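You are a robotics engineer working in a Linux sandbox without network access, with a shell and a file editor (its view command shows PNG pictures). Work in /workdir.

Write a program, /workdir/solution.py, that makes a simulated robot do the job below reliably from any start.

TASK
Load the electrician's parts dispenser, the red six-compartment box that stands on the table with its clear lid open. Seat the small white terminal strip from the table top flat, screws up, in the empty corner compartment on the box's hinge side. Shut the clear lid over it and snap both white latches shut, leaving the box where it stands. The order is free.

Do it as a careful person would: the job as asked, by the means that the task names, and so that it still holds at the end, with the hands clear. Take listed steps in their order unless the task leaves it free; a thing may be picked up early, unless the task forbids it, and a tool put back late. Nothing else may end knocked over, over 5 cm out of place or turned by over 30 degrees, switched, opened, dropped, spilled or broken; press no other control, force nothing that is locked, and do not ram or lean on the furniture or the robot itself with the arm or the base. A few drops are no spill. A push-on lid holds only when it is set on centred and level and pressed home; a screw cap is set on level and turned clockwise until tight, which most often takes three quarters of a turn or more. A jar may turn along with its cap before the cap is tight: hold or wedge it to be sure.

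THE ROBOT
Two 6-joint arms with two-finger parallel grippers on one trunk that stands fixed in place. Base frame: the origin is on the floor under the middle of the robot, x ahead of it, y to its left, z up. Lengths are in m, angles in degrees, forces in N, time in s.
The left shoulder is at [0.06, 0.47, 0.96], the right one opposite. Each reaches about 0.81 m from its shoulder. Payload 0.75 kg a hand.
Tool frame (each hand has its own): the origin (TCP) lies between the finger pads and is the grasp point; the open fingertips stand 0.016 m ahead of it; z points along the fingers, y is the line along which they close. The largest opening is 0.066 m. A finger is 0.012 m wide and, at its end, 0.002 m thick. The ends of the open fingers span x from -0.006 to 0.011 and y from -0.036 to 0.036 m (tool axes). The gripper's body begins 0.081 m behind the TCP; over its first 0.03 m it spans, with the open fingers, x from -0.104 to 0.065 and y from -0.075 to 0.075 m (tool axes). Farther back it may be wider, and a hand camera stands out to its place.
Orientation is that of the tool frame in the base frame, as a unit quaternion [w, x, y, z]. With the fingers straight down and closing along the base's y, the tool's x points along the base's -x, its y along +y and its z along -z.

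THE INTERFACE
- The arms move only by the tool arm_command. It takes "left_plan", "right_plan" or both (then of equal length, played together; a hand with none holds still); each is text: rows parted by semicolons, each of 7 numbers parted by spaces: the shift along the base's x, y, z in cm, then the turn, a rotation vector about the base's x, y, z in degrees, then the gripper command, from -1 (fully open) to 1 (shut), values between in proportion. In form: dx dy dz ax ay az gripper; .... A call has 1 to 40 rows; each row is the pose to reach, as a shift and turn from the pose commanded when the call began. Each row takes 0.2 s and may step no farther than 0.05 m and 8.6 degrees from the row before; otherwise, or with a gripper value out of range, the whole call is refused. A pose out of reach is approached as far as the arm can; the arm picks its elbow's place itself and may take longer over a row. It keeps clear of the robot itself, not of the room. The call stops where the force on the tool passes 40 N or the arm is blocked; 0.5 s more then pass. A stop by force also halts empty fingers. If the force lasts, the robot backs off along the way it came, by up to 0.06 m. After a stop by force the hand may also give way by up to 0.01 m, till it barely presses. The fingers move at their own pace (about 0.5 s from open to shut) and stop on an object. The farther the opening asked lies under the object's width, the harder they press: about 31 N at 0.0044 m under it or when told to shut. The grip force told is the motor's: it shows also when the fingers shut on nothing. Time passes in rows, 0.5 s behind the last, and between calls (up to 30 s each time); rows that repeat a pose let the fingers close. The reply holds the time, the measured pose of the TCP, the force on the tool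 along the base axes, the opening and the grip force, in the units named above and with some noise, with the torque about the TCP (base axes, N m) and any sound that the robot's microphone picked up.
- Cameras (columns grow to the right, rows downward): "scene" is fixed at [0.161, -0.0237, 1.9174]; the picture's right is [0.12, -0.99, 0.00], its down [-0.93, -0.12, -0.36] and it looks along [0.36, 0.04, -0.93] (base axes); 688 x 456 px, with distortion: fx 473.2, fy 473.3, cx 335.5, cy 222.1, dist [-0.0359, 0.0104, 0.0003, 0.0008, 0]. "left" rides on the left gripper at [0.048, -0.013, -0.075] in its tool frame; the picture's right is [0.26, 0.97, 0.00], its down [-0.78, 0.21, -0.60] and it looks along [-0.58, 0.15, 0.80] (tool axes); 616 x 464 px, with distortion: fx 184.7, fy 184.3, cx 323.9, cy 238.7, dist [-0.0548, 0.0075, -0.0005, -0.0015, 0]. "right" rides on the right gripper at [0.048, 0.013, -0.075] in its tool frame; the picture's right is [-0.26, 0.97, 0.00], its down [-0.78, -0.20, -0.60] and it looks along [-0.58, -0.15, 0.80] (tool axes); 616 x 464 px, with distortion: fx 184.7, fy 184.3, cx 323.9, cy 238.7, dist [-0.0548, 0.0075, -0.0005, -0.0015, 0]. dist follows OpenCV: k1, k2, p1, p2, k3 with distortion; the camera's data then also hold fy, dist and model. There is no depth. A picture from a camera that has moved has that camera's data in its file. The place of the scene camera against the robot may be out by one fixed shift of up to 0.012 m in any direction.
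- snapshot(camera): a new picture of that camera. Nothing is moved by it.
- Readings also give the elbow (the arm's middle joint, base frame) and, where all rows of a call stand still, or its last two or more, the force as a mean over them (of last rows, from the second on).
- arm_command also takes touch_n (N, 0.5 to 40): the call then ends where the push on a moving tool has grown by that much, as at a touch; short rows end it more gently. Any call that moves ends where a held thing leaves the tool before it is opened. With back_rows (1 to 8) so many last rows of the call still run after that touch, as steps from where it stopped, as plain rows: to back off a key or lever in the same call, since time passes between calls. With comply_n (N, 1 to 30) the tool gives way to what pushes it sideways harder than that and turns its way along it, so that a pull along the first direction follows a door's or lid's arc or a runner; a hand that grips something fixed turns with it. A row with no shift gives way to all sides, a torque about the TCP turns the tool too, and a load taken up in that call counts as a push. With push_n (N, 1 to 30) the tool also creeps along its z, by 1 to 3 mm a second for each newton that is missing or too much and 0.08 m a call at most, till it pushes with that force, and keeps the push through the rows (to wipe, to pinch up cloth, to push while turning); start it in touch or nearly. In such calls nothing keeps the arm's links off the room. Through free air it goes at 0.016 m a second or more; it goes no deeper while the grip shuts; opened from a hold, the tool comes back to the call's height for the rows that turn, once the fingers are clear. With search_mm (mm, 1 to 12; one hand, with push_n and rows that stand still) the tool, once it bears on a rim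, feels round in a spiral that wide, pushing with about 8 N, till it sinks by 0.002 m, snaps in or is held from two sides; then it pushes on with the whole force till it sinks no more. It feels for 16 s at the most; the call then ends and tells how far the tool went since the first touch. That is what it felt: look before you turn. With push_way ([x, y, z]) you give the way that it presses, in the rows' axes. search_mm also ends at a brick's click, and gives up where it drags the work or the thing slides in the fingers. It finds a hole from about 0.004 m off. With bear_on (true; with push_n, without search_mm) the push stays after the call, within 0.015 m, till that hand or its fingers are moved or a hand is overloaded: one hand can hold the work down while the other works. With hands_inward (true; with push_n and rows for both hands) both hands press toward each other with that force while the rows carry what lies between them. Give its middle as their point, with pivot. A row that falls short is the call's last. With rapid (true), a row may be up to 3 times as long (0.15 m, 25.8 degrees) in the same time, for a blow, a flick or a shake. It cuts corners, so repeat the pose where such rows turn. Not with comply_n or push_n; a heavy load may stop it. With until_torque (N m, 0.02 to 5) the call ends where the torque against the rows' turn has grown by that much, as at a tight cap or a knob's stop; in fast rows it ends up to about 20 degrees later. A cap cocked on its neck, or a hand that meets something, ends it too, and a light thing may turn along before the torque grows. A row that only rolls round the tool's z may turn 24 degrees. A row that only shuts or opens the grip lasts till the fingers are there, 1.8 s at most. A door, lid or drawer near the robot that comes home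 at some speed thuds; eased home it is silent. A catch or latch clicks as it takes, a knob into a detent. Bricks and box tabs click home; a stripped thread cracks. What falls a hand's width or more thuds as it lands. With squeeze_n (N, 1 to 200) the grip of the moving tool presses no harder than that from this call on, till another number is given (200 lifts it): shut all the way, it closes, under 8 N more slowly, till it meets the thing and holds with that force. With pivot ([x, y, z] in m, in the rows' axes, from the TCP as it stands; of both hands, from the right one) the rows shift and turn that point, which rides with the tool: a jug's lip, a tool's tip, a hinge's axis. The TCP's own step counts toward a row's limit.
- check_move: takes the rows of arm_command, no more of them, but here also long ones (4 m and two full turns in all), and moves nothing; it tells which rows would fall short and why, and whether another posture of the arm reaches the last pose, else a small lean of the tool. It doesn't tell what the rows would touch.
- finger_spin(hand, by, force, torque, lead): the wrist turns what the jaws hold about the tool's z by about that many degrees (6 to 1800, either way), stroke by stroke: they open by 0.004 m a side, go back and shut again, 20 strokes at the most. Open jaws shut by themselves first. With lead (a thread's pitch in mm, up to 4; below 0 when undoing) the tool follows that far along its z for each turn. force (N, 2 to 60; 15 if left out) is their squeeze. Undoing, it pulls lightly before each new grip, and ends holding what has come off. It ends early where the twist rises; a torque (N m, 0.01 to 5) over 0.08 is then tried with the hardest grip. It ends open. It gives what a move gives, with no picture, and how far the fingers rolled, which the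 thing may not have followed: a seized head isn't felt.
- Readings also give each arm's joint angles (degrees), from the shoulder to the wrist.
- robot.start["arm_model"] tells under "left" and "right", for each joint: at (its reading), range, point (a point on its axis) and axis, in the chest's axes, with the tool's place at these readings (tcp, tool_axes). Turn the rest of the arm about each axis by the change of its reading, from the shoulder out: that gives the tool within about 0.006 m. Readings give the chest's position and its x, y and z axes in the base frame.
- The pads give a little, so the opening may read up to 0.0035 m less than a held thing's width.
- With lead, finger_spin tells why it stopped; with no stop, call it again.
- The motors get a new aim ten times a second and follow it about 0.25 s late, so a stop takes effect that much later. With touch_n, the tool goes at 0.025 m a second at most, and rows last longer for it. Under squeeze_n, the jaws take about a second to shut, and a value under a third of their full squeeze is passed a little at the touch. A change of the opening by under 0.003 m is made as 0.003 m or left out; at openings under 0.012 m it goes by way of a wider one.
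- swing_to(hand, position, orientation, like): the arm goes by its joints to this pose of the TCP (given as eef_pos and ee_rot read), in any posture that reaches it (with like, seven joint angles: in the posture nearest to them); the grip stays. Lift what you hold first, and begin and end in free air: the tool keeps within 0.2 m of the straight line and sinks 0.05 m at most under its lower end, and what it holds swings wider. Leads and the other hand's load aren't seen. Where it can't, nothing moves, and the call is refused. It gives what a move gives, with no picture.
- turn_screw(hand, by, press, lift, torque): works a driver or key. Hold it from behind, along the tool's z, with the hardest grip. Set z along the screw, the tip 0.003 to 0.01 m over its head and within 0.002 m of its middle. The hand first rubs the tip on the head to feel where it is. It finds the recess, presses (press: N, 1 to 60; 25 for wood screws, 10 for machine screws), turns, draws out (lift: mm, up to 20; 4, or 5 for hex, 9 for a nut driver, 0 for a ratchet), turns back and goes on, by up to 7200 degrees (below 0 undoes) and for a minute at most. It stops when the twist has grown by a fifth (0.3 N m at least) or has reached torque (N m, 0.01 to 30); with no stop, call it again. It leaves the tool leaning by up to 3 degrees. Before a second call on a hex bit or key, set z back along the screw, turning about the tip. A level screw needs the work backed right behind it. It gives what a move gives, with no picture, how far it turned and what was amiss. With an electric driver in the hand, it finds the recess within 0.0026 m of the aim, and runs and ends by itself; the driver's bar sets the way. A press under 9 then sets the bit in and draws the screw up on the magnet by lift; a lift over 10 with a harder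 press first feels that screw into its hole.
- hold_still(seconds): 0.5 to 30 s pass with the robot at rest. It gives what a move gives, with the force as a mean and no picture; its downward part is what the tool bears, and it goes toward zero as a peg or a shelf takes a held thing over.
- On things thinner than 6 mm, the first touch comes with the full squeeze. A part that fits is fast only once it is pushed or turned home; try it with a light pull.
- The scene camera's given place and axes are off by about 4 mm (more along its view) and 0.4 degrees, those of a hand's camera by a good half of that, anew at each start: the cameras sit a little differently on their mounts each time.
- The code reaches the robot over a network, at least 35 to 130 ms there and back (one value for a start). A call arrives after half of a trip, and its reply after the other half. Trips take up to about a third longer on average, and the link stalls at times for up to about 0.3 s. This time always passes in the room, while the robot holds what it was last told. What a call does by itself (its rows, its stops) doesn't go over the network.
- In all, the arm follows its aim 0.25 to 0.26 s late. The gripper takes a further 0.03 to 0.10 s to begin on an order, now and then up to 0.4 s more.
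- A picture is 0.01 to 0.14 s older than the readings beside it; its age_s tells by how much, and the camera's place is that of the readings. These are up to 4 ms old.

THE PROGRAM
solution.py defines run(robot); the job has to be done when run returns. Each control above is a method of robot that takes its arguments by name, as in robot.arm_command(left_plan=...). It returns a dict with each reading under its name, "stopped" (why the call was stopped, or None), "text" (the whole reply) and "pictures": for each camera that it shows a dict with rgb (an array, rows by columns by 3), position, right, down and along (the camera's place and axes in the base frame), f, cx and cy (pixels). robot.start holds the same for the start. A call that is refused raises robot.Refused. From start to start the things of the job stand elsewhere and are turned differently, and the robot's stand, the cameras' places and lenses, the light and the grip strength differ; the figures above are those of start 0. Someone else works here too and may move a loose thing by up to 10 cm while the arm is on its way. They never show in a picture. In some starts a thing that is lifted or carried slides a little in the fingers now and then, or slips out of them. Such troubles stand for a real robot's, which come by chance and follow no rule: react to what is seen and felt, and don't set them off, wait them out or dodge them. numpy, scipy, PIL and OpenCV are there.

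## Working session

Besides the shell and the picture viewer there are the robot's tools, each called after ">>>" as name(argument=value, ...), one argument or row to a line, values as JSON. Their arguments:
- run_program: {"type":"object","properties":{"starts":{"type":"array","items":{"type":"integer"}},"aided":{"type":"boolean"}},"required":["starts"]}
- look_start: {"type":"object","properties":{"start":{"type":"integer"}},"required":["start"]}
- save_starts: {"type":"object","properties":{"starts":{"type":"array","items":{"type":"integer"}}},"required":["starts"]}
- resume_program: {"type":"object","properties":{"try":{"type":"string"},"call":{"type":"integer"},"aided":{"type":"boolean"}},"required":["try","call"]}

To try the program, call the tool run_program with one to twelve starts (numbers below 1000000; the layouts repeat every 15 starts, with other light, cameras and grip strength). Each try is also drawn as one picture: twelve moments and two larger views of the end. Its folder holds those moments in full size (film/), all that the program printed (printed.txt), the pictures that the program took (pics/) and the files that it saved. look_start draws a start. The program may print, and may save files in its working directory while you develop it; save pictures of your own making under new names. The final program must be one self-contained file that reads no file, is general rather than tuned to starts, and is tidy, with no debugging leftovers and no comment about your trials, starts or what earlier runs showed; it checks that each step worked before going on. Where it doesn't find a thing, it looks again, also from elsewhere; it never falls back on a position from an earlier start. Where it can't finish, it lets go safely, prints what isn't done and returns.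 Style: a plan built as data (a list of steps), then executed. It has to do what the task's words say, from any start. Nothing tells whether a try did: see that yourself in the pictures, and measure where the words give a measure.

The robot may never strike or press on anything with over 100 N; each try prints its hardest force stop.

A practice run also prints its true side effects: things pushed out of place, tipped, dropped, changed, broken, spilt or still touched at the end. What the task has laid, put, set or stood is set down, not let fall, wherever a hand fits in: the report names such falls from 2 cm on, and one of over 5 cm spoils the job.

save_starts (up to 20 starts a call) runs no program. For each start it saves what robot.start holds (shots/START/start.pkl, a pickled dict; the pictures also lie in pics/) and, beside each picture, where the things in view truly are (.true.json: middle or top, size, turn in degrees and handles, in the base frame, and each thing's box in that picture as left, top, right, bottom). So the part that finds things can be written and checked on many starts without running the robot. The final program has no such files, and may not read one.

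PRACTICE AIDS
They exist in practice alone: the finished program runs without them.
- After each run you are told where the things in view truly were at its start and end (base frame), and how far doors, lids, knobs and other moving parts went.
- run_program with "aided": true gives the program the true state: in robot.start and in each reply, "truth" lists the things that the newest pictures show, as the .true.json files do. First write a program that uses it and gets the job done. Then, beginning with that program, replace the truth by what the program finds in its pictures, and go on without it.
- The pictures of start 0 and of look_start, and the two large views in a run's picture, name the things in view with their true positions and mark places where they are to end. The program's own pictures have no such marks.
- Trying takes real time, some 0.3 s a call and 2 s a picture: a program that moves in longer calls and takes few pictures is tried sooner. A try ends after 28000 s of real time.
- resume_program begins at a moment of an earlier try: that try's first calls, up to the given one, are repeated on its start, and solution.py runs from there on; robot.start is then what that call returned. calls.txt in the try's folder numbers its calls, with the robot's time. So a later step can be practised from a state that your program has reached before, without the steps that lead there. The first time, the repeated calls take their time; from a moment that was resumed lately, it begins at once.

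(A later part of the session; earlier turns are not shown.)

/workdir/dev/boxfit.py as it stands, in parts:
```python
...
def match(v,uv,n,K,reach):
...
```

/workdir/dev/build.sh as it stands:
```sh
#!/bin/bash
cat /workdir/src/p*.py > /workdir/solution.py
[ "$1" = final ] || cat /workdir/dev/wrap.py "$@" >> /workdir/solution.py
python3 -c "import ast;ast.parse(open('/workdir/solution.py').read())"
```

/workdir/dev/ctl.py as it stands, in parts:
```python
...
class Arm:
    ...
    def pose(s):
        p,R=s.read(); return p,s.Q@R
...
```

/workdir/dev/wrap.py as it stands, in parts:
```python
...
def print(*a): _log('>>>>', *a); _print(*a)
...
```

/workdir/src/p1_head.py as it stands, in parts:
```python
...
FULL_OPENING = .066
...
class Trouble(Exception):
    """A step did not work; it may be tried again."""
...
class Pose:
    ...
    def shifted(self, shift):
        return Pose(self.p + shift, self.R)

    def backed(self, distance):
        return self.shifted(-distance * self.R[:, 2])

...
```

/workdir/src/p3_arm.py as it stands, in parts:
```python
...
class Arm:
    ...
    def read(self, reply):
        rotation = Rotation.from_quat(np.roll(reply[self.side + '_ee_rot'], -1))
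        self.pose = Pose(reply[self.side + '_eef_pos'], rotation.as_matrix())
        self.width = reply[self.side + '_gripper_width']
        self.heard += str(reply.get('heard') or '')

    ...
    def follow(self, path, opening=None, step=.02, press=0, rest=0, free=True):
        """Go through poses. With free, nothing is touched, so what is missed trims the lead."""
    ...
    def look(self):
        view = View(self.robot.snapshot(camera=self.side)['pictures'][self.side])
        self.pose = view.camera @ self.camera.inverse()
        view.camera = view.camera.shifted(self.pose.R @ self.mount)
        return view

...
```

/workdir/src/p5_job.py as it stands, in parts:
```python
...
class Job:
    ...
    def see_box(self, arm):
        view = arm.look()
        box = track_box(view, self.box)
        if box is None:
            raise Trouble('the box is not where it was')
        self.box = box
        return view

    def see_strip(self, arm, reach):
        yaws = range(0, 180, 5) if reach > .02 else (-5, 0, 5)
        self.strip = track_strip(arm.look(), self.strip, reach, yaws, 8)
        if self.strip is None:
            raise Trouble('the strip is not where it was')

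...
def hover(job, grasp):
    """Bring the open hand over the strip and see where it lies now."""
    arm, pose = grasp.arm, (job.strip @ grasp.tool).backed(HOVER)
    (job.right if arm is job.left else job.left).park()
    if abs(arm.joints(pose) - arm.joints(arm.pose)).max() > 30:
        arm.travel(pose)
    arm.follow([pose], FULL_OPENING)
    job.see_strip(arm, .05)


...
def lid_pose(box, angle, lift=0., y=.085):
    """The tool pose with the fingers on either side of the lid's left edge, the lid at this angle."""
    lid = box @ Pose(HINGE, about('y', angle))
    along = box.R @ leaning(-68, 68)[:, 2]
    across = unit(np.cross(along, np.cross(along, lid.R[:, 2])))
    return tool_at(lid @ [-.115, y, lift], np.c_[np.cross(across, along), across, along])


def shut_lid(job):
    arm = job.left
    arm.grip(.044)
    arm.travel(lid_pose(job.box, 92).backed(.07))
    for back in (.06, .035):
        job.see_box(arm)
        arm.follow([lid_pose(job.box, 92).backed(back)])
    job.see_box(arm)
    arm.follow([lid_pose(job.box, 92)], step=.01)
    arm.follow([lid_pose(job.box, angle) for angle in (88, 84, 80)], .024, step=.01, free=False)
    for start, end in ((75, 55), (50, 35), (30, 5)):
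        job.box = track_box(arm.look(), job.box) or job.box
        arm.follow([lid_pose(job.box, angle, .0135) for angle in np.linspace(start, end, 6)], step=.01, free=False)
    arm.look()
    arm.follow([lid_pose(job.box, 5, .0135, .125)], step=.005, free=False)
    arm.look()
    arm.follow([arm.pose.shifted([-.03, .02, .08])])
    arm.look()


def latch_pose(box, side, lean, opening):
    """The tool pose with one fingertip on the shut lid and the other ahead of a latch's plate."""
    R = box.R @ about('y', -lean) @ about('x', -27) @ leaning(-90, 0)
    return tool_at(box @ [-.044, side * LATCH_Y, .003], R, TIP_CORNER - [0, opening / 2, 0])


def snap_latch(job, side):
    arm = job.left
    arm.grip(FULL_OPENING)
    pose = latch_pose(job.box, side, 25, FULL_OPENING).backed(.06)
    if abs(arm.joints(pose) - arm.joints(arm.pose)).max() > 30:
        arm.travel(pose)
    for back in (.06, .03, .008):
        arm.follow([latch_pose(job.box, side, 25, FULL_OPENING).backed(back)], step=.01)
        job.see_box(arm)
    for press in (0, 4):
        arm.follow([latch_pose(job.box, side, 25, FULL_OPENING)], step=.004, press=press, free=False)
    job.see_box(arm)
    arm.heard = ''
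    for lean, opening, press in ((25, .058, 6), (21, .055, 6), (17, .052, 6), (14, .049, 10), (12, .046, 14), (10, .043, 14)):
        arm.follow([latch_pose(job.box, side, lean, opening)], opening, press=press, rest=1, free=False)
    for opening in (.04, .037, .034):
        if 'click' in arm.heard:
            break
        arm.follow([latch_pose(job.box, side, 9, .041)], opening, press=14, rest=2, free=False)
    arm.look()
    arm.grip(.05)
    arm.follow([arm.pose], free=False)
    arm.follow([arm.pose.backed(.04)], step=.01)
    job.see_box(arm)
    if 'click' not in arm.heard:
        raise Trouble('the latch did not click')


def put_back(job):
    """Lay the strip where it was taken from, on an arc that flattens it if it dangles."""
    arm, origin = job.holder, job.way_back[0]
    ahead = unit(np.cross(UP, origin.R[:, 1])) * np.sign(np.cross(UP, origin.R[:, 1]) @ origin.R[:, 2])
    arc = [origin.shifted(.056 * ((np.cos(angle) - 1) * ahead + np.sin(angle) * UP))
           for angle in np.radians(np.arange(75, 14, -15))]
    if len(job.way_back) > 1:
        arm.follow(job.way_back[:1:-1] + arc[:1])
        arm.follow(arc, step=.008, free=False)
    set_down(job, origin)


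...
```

```bash
cd /workdir; python3 - <<'E'
p='src/p5_job.py'; s=open(p).read()
s=s.replace("""    arm.look()
    arm.follow([lid_pose(job.box, 5, .0135, .125)], step=.005, free=False)
    arm.look()
    arm.follow([arm.pose.shifted([-.03, .02, .08])])
    arm.look()
""","""    arm.follow([lid_pose(job.box, 0, .0135, y) for y in (.096, .12)], step=.003, free=False)
    arm.follow([arm.pose.shifted([-.03, .02, .08])])
""")
a=s.index("    for press in (0, 4):"); b=s.index("def put_back")
s=s[:a]+"""    arm.follow([latch_pose(job.box, side, 25, FULL_OPENING)], step=.004, free=False)
    arm.heard = ''
    for lean, gap, opening, press in PINCH:
        arm.follow([latch_pose(job.box, side, lean, gap)], opening, press=press, rest=1, free=False)
        if 'click' in arm.heard:
            break
    arm.follow([arm.pose], rest=1, free=False)
    arm.follow([arm.pose.backed(.006)], .05, step=.003, free=False)
    arm.follow([arm.pose.backed(.04)], step=.01)
    job.see_box(arm)
    if 'click' not in arm.heard:
        raise Trouble('the latch did not click')


"""+s[b:]
s=s.replace("""def latch_pose(""","""# Stages of pinching a latch shut: the tool's lean, the fingers' gap, the opening asked, the press on the lid.
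PINCH = [(25, .066, .066, 4), (25, .058, .058, 6), (21, .055, .055, 6), (17, .052, .052, 6), (14, .049, .049, 10),
         (12, .046, .046, 14), (10, .044, .043, 19), (9, .043, .04, 23), (9, .042, .037, 27), (9, .042, .034, 29),
         (9, .042, .03, 29)]


def latch_pose(""")
s=s.replace("""    arm.follow([pose], FULL_OPENING)
    job.see_strip(arm, .05)
""","""    arm.follow([pose], FULL_OPENING)
    job.see_strip(arm, .05)
""")
open(p,'w').write(s)
E
dev/build.sh
cat > dev/sum.py <<'E'
import sys,glob,re
# sum.py run : a short account of each try
for d in sorted(glob.glob(f'/workdir/runs/{int(sys.argv[1]):03d}_start*'),key=lambda s:int(s.split('start')[1])):
    L=open(d+'/trace.txt').read().split('\n'); box=[(l,re.search(r'box \[(.*?)\]',l)) for l in L if '| box' in l]
    P=[[float(x) for x in m.group(1).split()] for l,m in box]
    def at(key):
        i=[k for k,(l,m) in enumerate(box) if key in l]
        return P[i[0]-1] if i else P[-1]
    df=lambda a,b:[round((y-x)*1e3) for x,y in zip(a[:2],b[:2])]
    ev=[l.split()[0]+':'+l.split()[1].split('>')[0]+':'+w for l in L for w in ('thud','click') if re.match(r'\d',l) and w in l]
    print(d.split('/')[-1],P and ('seat',df(P[0],at('shut_lid')),'lid',df(at('shut_lid'),at('snap_latch')),'latch',df(at('snap_latch'),P[-1]),re.sub(r' +',' ',box[-1][0].split('] ang')[-1])),*ev)
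    for k,l in enumerate(L):
        if l.startswith('>>>>'): print('     ',[x for x in L[:k] if re.match(r'\d',x)][-1].split()[0],l[5:])
E
```

```text
(no output)
```

>>> run_program(
  starts=[2,3,4,5],
  aided=true,
)

```text
start 2: the program ran to its end; ended at 99 s after 68 calls; force stops 0; side effects: terminal strip is still touched; picture: runs/020_start2/film.png
truly, at the start (base frame, m): terminal strip middle [0.457, -0.187, 0.887], turned -127.0 degrees; empty corner of the wiring compartment box top [0.566, 0.009, 0.888], turned -90.0 degrees; wiring compartment box lid middle [0.62, 0.074, 0.995], turned to 91.9 degrees (shut 0.0, open 92.0); wiring compartment box left latch middle [0.448, 0.135, 0.928], turned to 45.5 degrees (shut 0.0, open 80.0); wiring compartment box right latch middle [0.449, 0.011, 0.928], turned to 45.3 degrees (shut 0.0, open 80.0); voltage pen switch middle [0.448, 0.272, 0.903], slid to 0.0 (shut 0.0, open 0.01); voltage pen middle [0.46, 0.231, 0.889], turned -74.0 degrees; cartridge fuse middle [0.498, 0.076, 0.899], turned -87.0 degrees; wiring compartment box middle [0.533, 0.074, 0.908], turned -90.0 degrees; wire connector middle [0.503, 0.005, 0.9], turned -97.0 degrees; cartridge fuse middle [0.567, 0.136, 0.892], turned -88.0 degrees; wire connector middle [0.567, 0.07, 0.893], turned -86.0 degrees
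truly, at the end (base frame, m): terminal strip middle [0.574, 0.006, 0.961], turned 146.0 degrees; wiring compartment box lid middle [0.62, 0.074, 0.995], turned to 91.9 degrees (shut 0.0, open 92.0); wiring compartment box right latch middle [0.449, 0.011, 0.928], turned to 45.3 degrees (shut 0.0, open 80.0); wire connector middle [0.503, 0.005, 0.9], turned -97.0 degrees; wiring compartment box middle [0.533, 0.074, 0.908], turned -90.0 degrees; cartridge fuse middle [0.498, 0.076, 0.899], turned -87.0 degrees; cartridge fuse middle [0.567, 0.136, 0.892], turned -88.0 degrees; cross-line laser middle [0.8, 0.07, 0.925], turned -90.0 degrees; insulating tape middle [0.79, -0.11, 0.889], turned -90.0 degrees; socket parts drawer middle [0.524, 0.107, 0.749], slid to 0.0 (shut 0.0, open 0.372); voltage pen middle [0.46, 0.231, 0.889], turned -74.0 degrees; voltage pen switch middle [0.448, 0.272, 0.903], slid to 0.0 (shut 0.0, open 0.01)
truly, parts that move: wiring compartment box lid turns from 0 (shut) to 92 (open) degrees: 91.9 at the start, 91.9 to 91.9 on the way, 91.9 at the end; wiring compartment box left latch turns from 0 (shut) to 80 (open) degrees: 45.5 at the start, 45.5 to 45.5 on the way, 45.5 at the end; wiring compartment box right latch turns from 0 (shut) to 80 (open) degrees: 45.3 at the start, 45.3 to 45.3 on the way, 45.3 at the end; voltage pen switch slides from 0 (shut) to 10 (open) mm: 0 at the start, 0 to 0 on the way, 0 at the end; pipe bender lever turns from 0 (shut) to 100 (open) degrees: 0 at the start, 0 to 0 on the way, 0 at the end; cross-line laser switch slides from 0 (shut) to 24 (open) mm: 0 at the start, 0 to 0 on the way, 0 at the end; socket parts drawer slides from 0 (shut) to 372 (open) mm: 0 at the start, 0 to 0 on the way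, 0 at the end
Could not seat the strip: a pose is out of reach.
last):
  File "solution.py", line 1134, in run
    try: _run(Proxy(robot))
         ~~~~^^^^^^^^^^^^^^
  File "solution.py", line 1070, in run
    withdraw(job)
    ~~~~~~~~^^^^^
  File "solution.py", line 1033, in withdraw
    put_back(job)
    ~~~~~~~~^^^^^
  File "solution.py", line 1025, in put_back
    arm.follow(job.way_back[:1:-1] + arc[:1])
    ~~~~~~~~~~^^^^^^^^^^^^^^^^^^^^^^^^^^^^^^^
  File "solution.py", line 1127, in w
    _follow(s, path, *a, **k); _log('         miss', _d(path[-1], s.pose), 'q', s.joints(s.pose).round())
    ~~~~~~~^^^^^^^^^^^^^^^^^^
  File "solution.py", line 542, in follow
    raise Trouble('a pose is out of reach')
<run_path>.Trouble: a pose is out of reach

start 3: the program ran to its end; ended at 192 s after 136 calls; force stops 0; side effects: terminal strip is still touched; wiring box is still touched; picture: runs/020_start3/film.png
truly, at the start (base frame, m): terminal strip middle [0.555, -0.071, 0.887], turned 39.0 degrees; empty corner of the wiring compartment box top [0.566, 0.009, 0.888], turned -90.0 degrees; wiring compartment box lid middle [0.62, 0.074, 0.995], turned to 91.9 degrees (shut 0.0, open 92.0); wiring compartment box left latch middle [0.448, 0.135, 0.928], turned to 45.5 degrees (shut 0.0, open 80.0); wiring compartment box right latch middle [0.449, 0.011, 0.928], turned to 45.3 degrees (shut 0.0, open 80.0); pipe bender lever middle [0.532, 0.542, 0.945], turned to 0.0 degrees (shut 0.0, open 100.0); voltage pen switch middle [0.448, 0.272, 0.903], slid to 0.0 (shut 0.0, open 0.01); last length of the pipe in the bender middle [0.58, 0.524, 0.92], turned to 0.0 degrees (shut 0.0, open 30.0); voltage pen middle [0.46, 0.231,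 0.889], turned -74.0 degrees; fourth length of the pipe in the bender middle [0.58, 0.608, 0.92], turned to 0.0 degrees (shut 0.0, open 23.0); pipe bender roller middle [0.556, 0.66, 0.92], turned to 0.0 degrees (shut 0.0, open 360.0); third length of the pipe in the bender middle [0.58, 0.631, 0.92], turned to 0.0 degrees (shut 0.0, open 23.0); second length of the pipe in the bender middle [0.58, 0.655, 0.92], turned to 0.0 degrees (shut 0.0, open 23.0)
truly, at the end (base frame, m): terminal strip middle [0.569, 0.006, 0.908], turned 138.0 degrees; empty corner of the wiring compartment box top [0.565, 0.009, 0.888], turned -90.0 degrees; wiring compartment box lid middle [0.618, 0.075, 0.995], turned to 92.0 degrees (shut 0.0, open 92.0); wiring compartment box right latch middle [0.448, 0.012, 0.927], turned to 45.3 degrees (shut 0.0, open 80.0); wiring compartment box middle [0.533, 0.074, 0.908], turned -90.0 degrees; cartridge fuse middle [0.498, 0.076, 0.898], turned -87.0 degrees; cartridge fuse middle [0.567, 0.137, 0.892], turned -88.0 degrees; socket parts drawer middle [0.524, 0.107, 0.749], slid to 0.0 (shut 0.0, open 0.372); cross-line laser switch middle [0.785, 0.078, 0.975], slid to 0.0 (shut 0.0, open 0.024); cross-line laser middle [0.8, 0.07, 0.925], turned -90.0 degrees; insulating tape middle [0.79, -0.11, 0.889], turned -90.0 degrees; voltage pen middle [0.46, 0.231, 0.891], turned -75.0 degrees; voltage pen switch middle [0.449, 0.272, 0.907], slid to 0.0 (shut 0.0, open 0.01); cable gland middle [0.9, 0.1, 0.895], turned -180.0 degrees; cable detector switch middle [0.96, -0.058, 0.917], slid to 0.0 (shut 0.0, open 0.012); cable detector middle [0.98, -0.07, 0.896], turned -90.0 degrees
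truly, parts that move: wiring compartment box lid turns from 0 (shut) to 92 (open) degrees: 91.9 at the start, 91.9 to 92 on the way, 92 at the end; wiring compartment box left latch turns from 0 (shut) to 80 (open) degrees: 45.5 at the start, 45.5 to 45.5 on the way, 45.5 at the end; wiring compartment box right latch turns from 0 (shut) to 80 (open) degrees: 45.3 at the start, 45.3 to 45.3 on the way, 45.3 at the end; pipe bender lever turns from 0 (shut) to 100 (open) degrees: 0 at the start, 0 to 0 on the way, 0 at the end; voltage pen switch slides from 0 (shut) to 10 (open) mm: 0 at the start, 0 to 0 on the way, 0 at the end; last length of the pipe in the bender turns from 0 (shut) to 30 (open) degrees: 0 at the start, 0 to 0 on the way, 0 at the end; fourth length of the pipe in the bender turns from 0 (shut) to 23 (open) degrees: 0 at the start, 0 to 0 on the way, 0 at the end; pipe bender roller turns from 0 (shut) to 360 (open) degrees: 0 at the start, 0 to 0 on the way, 0 at the end
Could not seat the strip: the strip did not go down into the corner.
Could not seat the strip: the strip did not go down into the corner.
last):
  File "solution.py", line 1134, in run
    try: _run(Proxy(robot))
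         ~~~~^^^^^^^^^^^^^^
  File "solution.py", line 1070, in run
    withdraw(job)
    ~~~~~~~~^^^^^
  File "solution.py", line 1033, in withdraw
    put_back(job)
    ~~~~~~~~^^^^^
  File "solution.py", line 1025, in put_back
    arm.follow(job.way_back[:1:-1] + arc[:1])
    ~~~~~~~~~~^^^^^^^^^^^^^^^^^^^^^^^^^^^^^^^
  File "solution.py", line 1127, in w
    _follow(s, path, *a, **k); _log('         miss', _d(path[-1], s.pose), 'q', s.joints(s.pose).round())
    ~~~~~~~^^^^^^^^^^^^^^^^^^
  File "solution.py", line 542, in follow
    raise Trouble('a pose is out of reach')
<run_path>.Trouble: a pose is out of reach

start 4: the program ran to its end; ended at 181 s after 118 calls; force stops 0; side effects: none; picture: runs/020_start4/film.png
truly, at the start (base frame, m): terminal strip middle [0.538, -0.114, 0.887], turned 38.0 degrees; empty corner of the wiring compartment box top [0.566, 0.059, 0.888], turned -90.0 degrees; wiring compartment box lid middle [0.62, 0.124, 0.995], turned to 91.9 degrees (shut 0.0, open 92.0); wiring compartment box left latch middle [0.448, 0.185, 0.928], turned to 45.5 degrees (shut 0.0, open 80.0); wiring compartment box right latch middle [0.449, 0.061, 0.928], turned to 45.3 degrees (shut 0.0, open 80.0); cartridge fuse middle [0.498, 0.126, 0.899], turned -87.0 degrees; wire connector middle [0.503, 0.055, 0.9], turned -97.0 degrees; voltage pen switch middle [0.448, 0.322, 0.903], slid to 0.0 (shut 0.0, open 0.01); voltage pen middle [0.46, 0.281, 0.889], turned -74.0 degrees; wiring compartment box middle [0.533, 0.124, 0.908], turned -90.0 degrees; wire connector middle [0.567, 0.12, 0.893], turned -86.0 degrees; cartridge fuse middle [0.567, 0.186, 0.892], turned -88.0 degrees
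truly, at the end (base frame, m): terminal strip middle [0.568, 0.056, 0.895], turned 141.0 degrees; empty corner of the wiring compartment box top [0.565, 0.062, 0.888], turned -90.0 degrees; wiring compartment box lid middle [0.619, 0.127, 0.995], turned to 92.0 degrees (shut 0.0, open 92.0); wiring compartment box left latch middle [0.448, 0.188, 0.928], turned to 45.5 degrees (shut 0.0, open 80.0); wiring compartment box right latch middle [0.448, 0.064, 0.928], turned to 45.3 degrees (shut 0.0, open 80.0); cartridge fuse middle [0.498, 0.129, 0.899], turned -88.0 degrees; wire connector middle [0.502, 0.057, 0.9], turned -97.0 degrees; voltage pen switch middle [0.448, 0.324, 0.904], slid to 0.0 (shut 0.0, open 0.01); voltage pen middle [0.46, 0.282, 0.889], turned -74.0 degrees; wiring compartment box middle [0.533, 0.127, 0.908], turned -90.0 degrees; wire connector middle [0.567, 0.122, 0.893], turned -86.0 degrees; cartridge fuse middle [0.567, 0.19, 0.892], turned -87.0 degrees
truly, parts that move: wiring compartment box lid turns from 0 (shut) to 92 (open) degrees: 91.9 at the start, 91.9 to 92 on the way, 92 at the end; wiring compartment box left latch turns from 0 (shut) to 80 (open) degrees: 45.5 at the start, 45.5 to 45.5 on the way, 45.5 at the end; wiring compartment box right latch turns from 0 (shut) to 80 (open) degrees: 45.3 at the start, 45.3 to 45.3 on the way, 45.3 at the end; voltage pen switch slides from 0 (shut) to 10 (open) mm: 0 at the start, 0 to 0 on the way, 0 at the end; pipe bender lever turns from 0 (shut) to 100 (open) degrees: 0 at the start, 0 to 0 on the way, 0 at the end; cross-line laser switch slides from 0 (shut) to 24 (open) mm: 0 at the start, 0 to 0 on the way, 0 at the end; socket parts drawer slides from 0 (shut) to 372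 (open) mm: 0 at the start, 0 to 0 on the way, 0 at the end
Could not seat the strip: the strip does not lie flat in the corner.
Could not lay the strip ready: no way was found to take the strip to the box.
Could not lay the strip ready: no way was found to take the strip to the box.
Could not lay the strip ready: no way was found to take the strip to the box.
Not done: lay the strip ready, pick up the strip, carry the strip, seat the strip, shut the lid, snap the right latch, snap the left latch, take the hands away.

start 5: the program ran to its end; ended at 226 s after 160 calls; force stops 0; side effects: none; picture: runs/020_start5/film.png
truly, at the start (base frame, m): terminal strip middle [0.487, -0.133, 0.887], turned -154.0 degrees; empty corner of the wiring compartment box top [0.566, 0.059, 0.888], turned -90.0 degrees; wiring compartment box lid middle [0.62, 0.124, 0.995], turned to 91.9 degrees (shut 0.0, open 92.0); wiring compartment box left latch middle [0.448, 0.185, 0.928], turned to 45.5 degrees (shut 0.0, open 80.0); wiring compartment box right latch middle [0.449, 0.061, 0.928], turned to 45.3 degrees (shut 0.0, open 80.0); cartridge fuse middle [0.498, 0.126, 0.899], turned -87.0 degrees; wire connector middle [0.503, 0.055, 0.9], turned -97.0 degrees; voltage pen switch middle [0.448, 0.322, 0.903], slid to 0.0 (shut 0.0, open 0.01); voltage pen middle [0.46, 0.281, 0.889], turned -74.0 degrees; wiring compartment box middle [0.533, 0.124, 0.908], turned -90.0 degrees; wire connector middle [0.567, 0.12, 0.893], turned -86.0 degrees; cartridge fuse middle [0.567, 0.186, 0.892], turned -88.0 degrees
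truly, at the end (base frame, m): terminal strip middle [0.574, 0.049, 0.893], turned -34.0 degrees; empty corner of the wiring compartment box top [0.571, 0.056, 0.886], turned -89.0 degrees; wiring compartment box lid middle [0.534, 0.118, 0.931], turned to -0.0 degrees (shut 0.0, open 92.0); wiring compartment box left latch middle [0.459, 0.179, 0.931], turned to 0.0 degrees (shut 0.0, open 80.0); wiring compartment box right latch middle [0.462, 0.055, 0.924], turned to 0.0 degrees (shut 0.0, open 80.0); voltage pen switch middle [0.446, 0.325, 0.908], slid to 0.0 (shut 0.0, open 0.01); cartridge fuse middle [0.502, 0.122, 0.894], turned -86.0 degrees; voltage pen middle [0.458, 0.283, 0.892], turned -74.0 degrees; wire connector middle [0.507, 0.05, 0.891], turned -95.0 degrees; wiring compartment box middle [0.536, 0.12, 0.907], turned -89.0 degrees; cartridge fuse middle [0.571, 0.183, 0.898], turned -87.0 degrees; wire connector middle [0.571, 0.116, 0.895], turned -85.0 degrees
truly, parts that move: wiring compartment box lid turns from 0 (shut) to 92 (open) degrees: 91.9 at the start, -0 to 92 on the way, -0 at the end; wiring compartment box left latch turns from 0 (shut) to 80 (open) degrees: 45.5 at the start, -0 to 45.7 on the way, 0 at the end; wiring compartment box right latch turns from 0 (shut) to 80 (open) degrees: 45.3 at the start, -0 to 45.4 on the way, 0 at the end; voltage pen switch slides from 0 (shut) to 10 (open) mm: 0 at the start, 0 to 0 on the way, 0 at the end; pipe bender lever turns from 0 (shut) to 100 (open) degrees: 0 at the start, 0 to 0 on the way, 0 at the end; cross-line laser switch slides from 0 (shut) to 24 (open) mm: 0 at the start, 0 to 0 on the way, 0 at the end; socket parts drawer slides from 0 (shut) to 372 (open) mm: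 0 at the start, 0 to 0 on the way, 0 at the end; last length of the pipe in the bender turns from 0 (shut) to 30 (open) degrees: 0 at the start, 0 to 0 on the way, 0 at the end
```

```bash
cd /workdir; python3 dev/sum.py 20
```

```text
020_start2 ('seat', [0, 0], 'lid', [0, 0], 'latch', [0, 0], ' 91.9,45.5,45.3 strip [0.574 0.006 0.96 ] inbox [ 35. -67. 35.] y146.0 t6')
      67 Could not seat the strip: a pose is out of reach.
      67 last):
020_start3 ('seat', [-1, 2], 'lid', [0, 0], 'latch', [0, 0], ' 92.0,45.5,45.3 strip [0.569 0.006 0.908] inbox [ 35. -69. -17.] y138.0 t4')
      75 Could not seat the strip: the strip did not go down into the corner.
      135 Could not seat the strip: the strip did not go down into the corner.
      135 last):
020_start4 ('seat', [-1, 4], 'lid', [0, 0], 'latch', [0, 0], ' 92.0,45.5,45.3 strip [0.568 0.056 0.895] inbox [ 35. -71. -30.] y141.0 t6')
      86 Could not seat the strip: the strip does not lie flat in the corner.
      99 Could not lay the strip ready: no way was found to take the strip to the box.
      108 Could not lay the strip ready: no way was found to take the strip to the box.
      117 Could not lay the strip ready: no way was found to take the strip to the box.
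      117 Not done: lay the strip ready, pick up the strip, carry the strip, seat the strip, shut the lid, snap the right latch, snap the left latch, take the hands away.
020_start5 ('seat', [-3, 4], 'lid', [-4, -4], 'latch', [7, -4], ' -0.0,0.0,0.0 strip [0.574 0.049 0.893] inbox [ 36. -72. -30.] y-34.0 t3') 128:snap_latch:click 152:snap_latch:click
```

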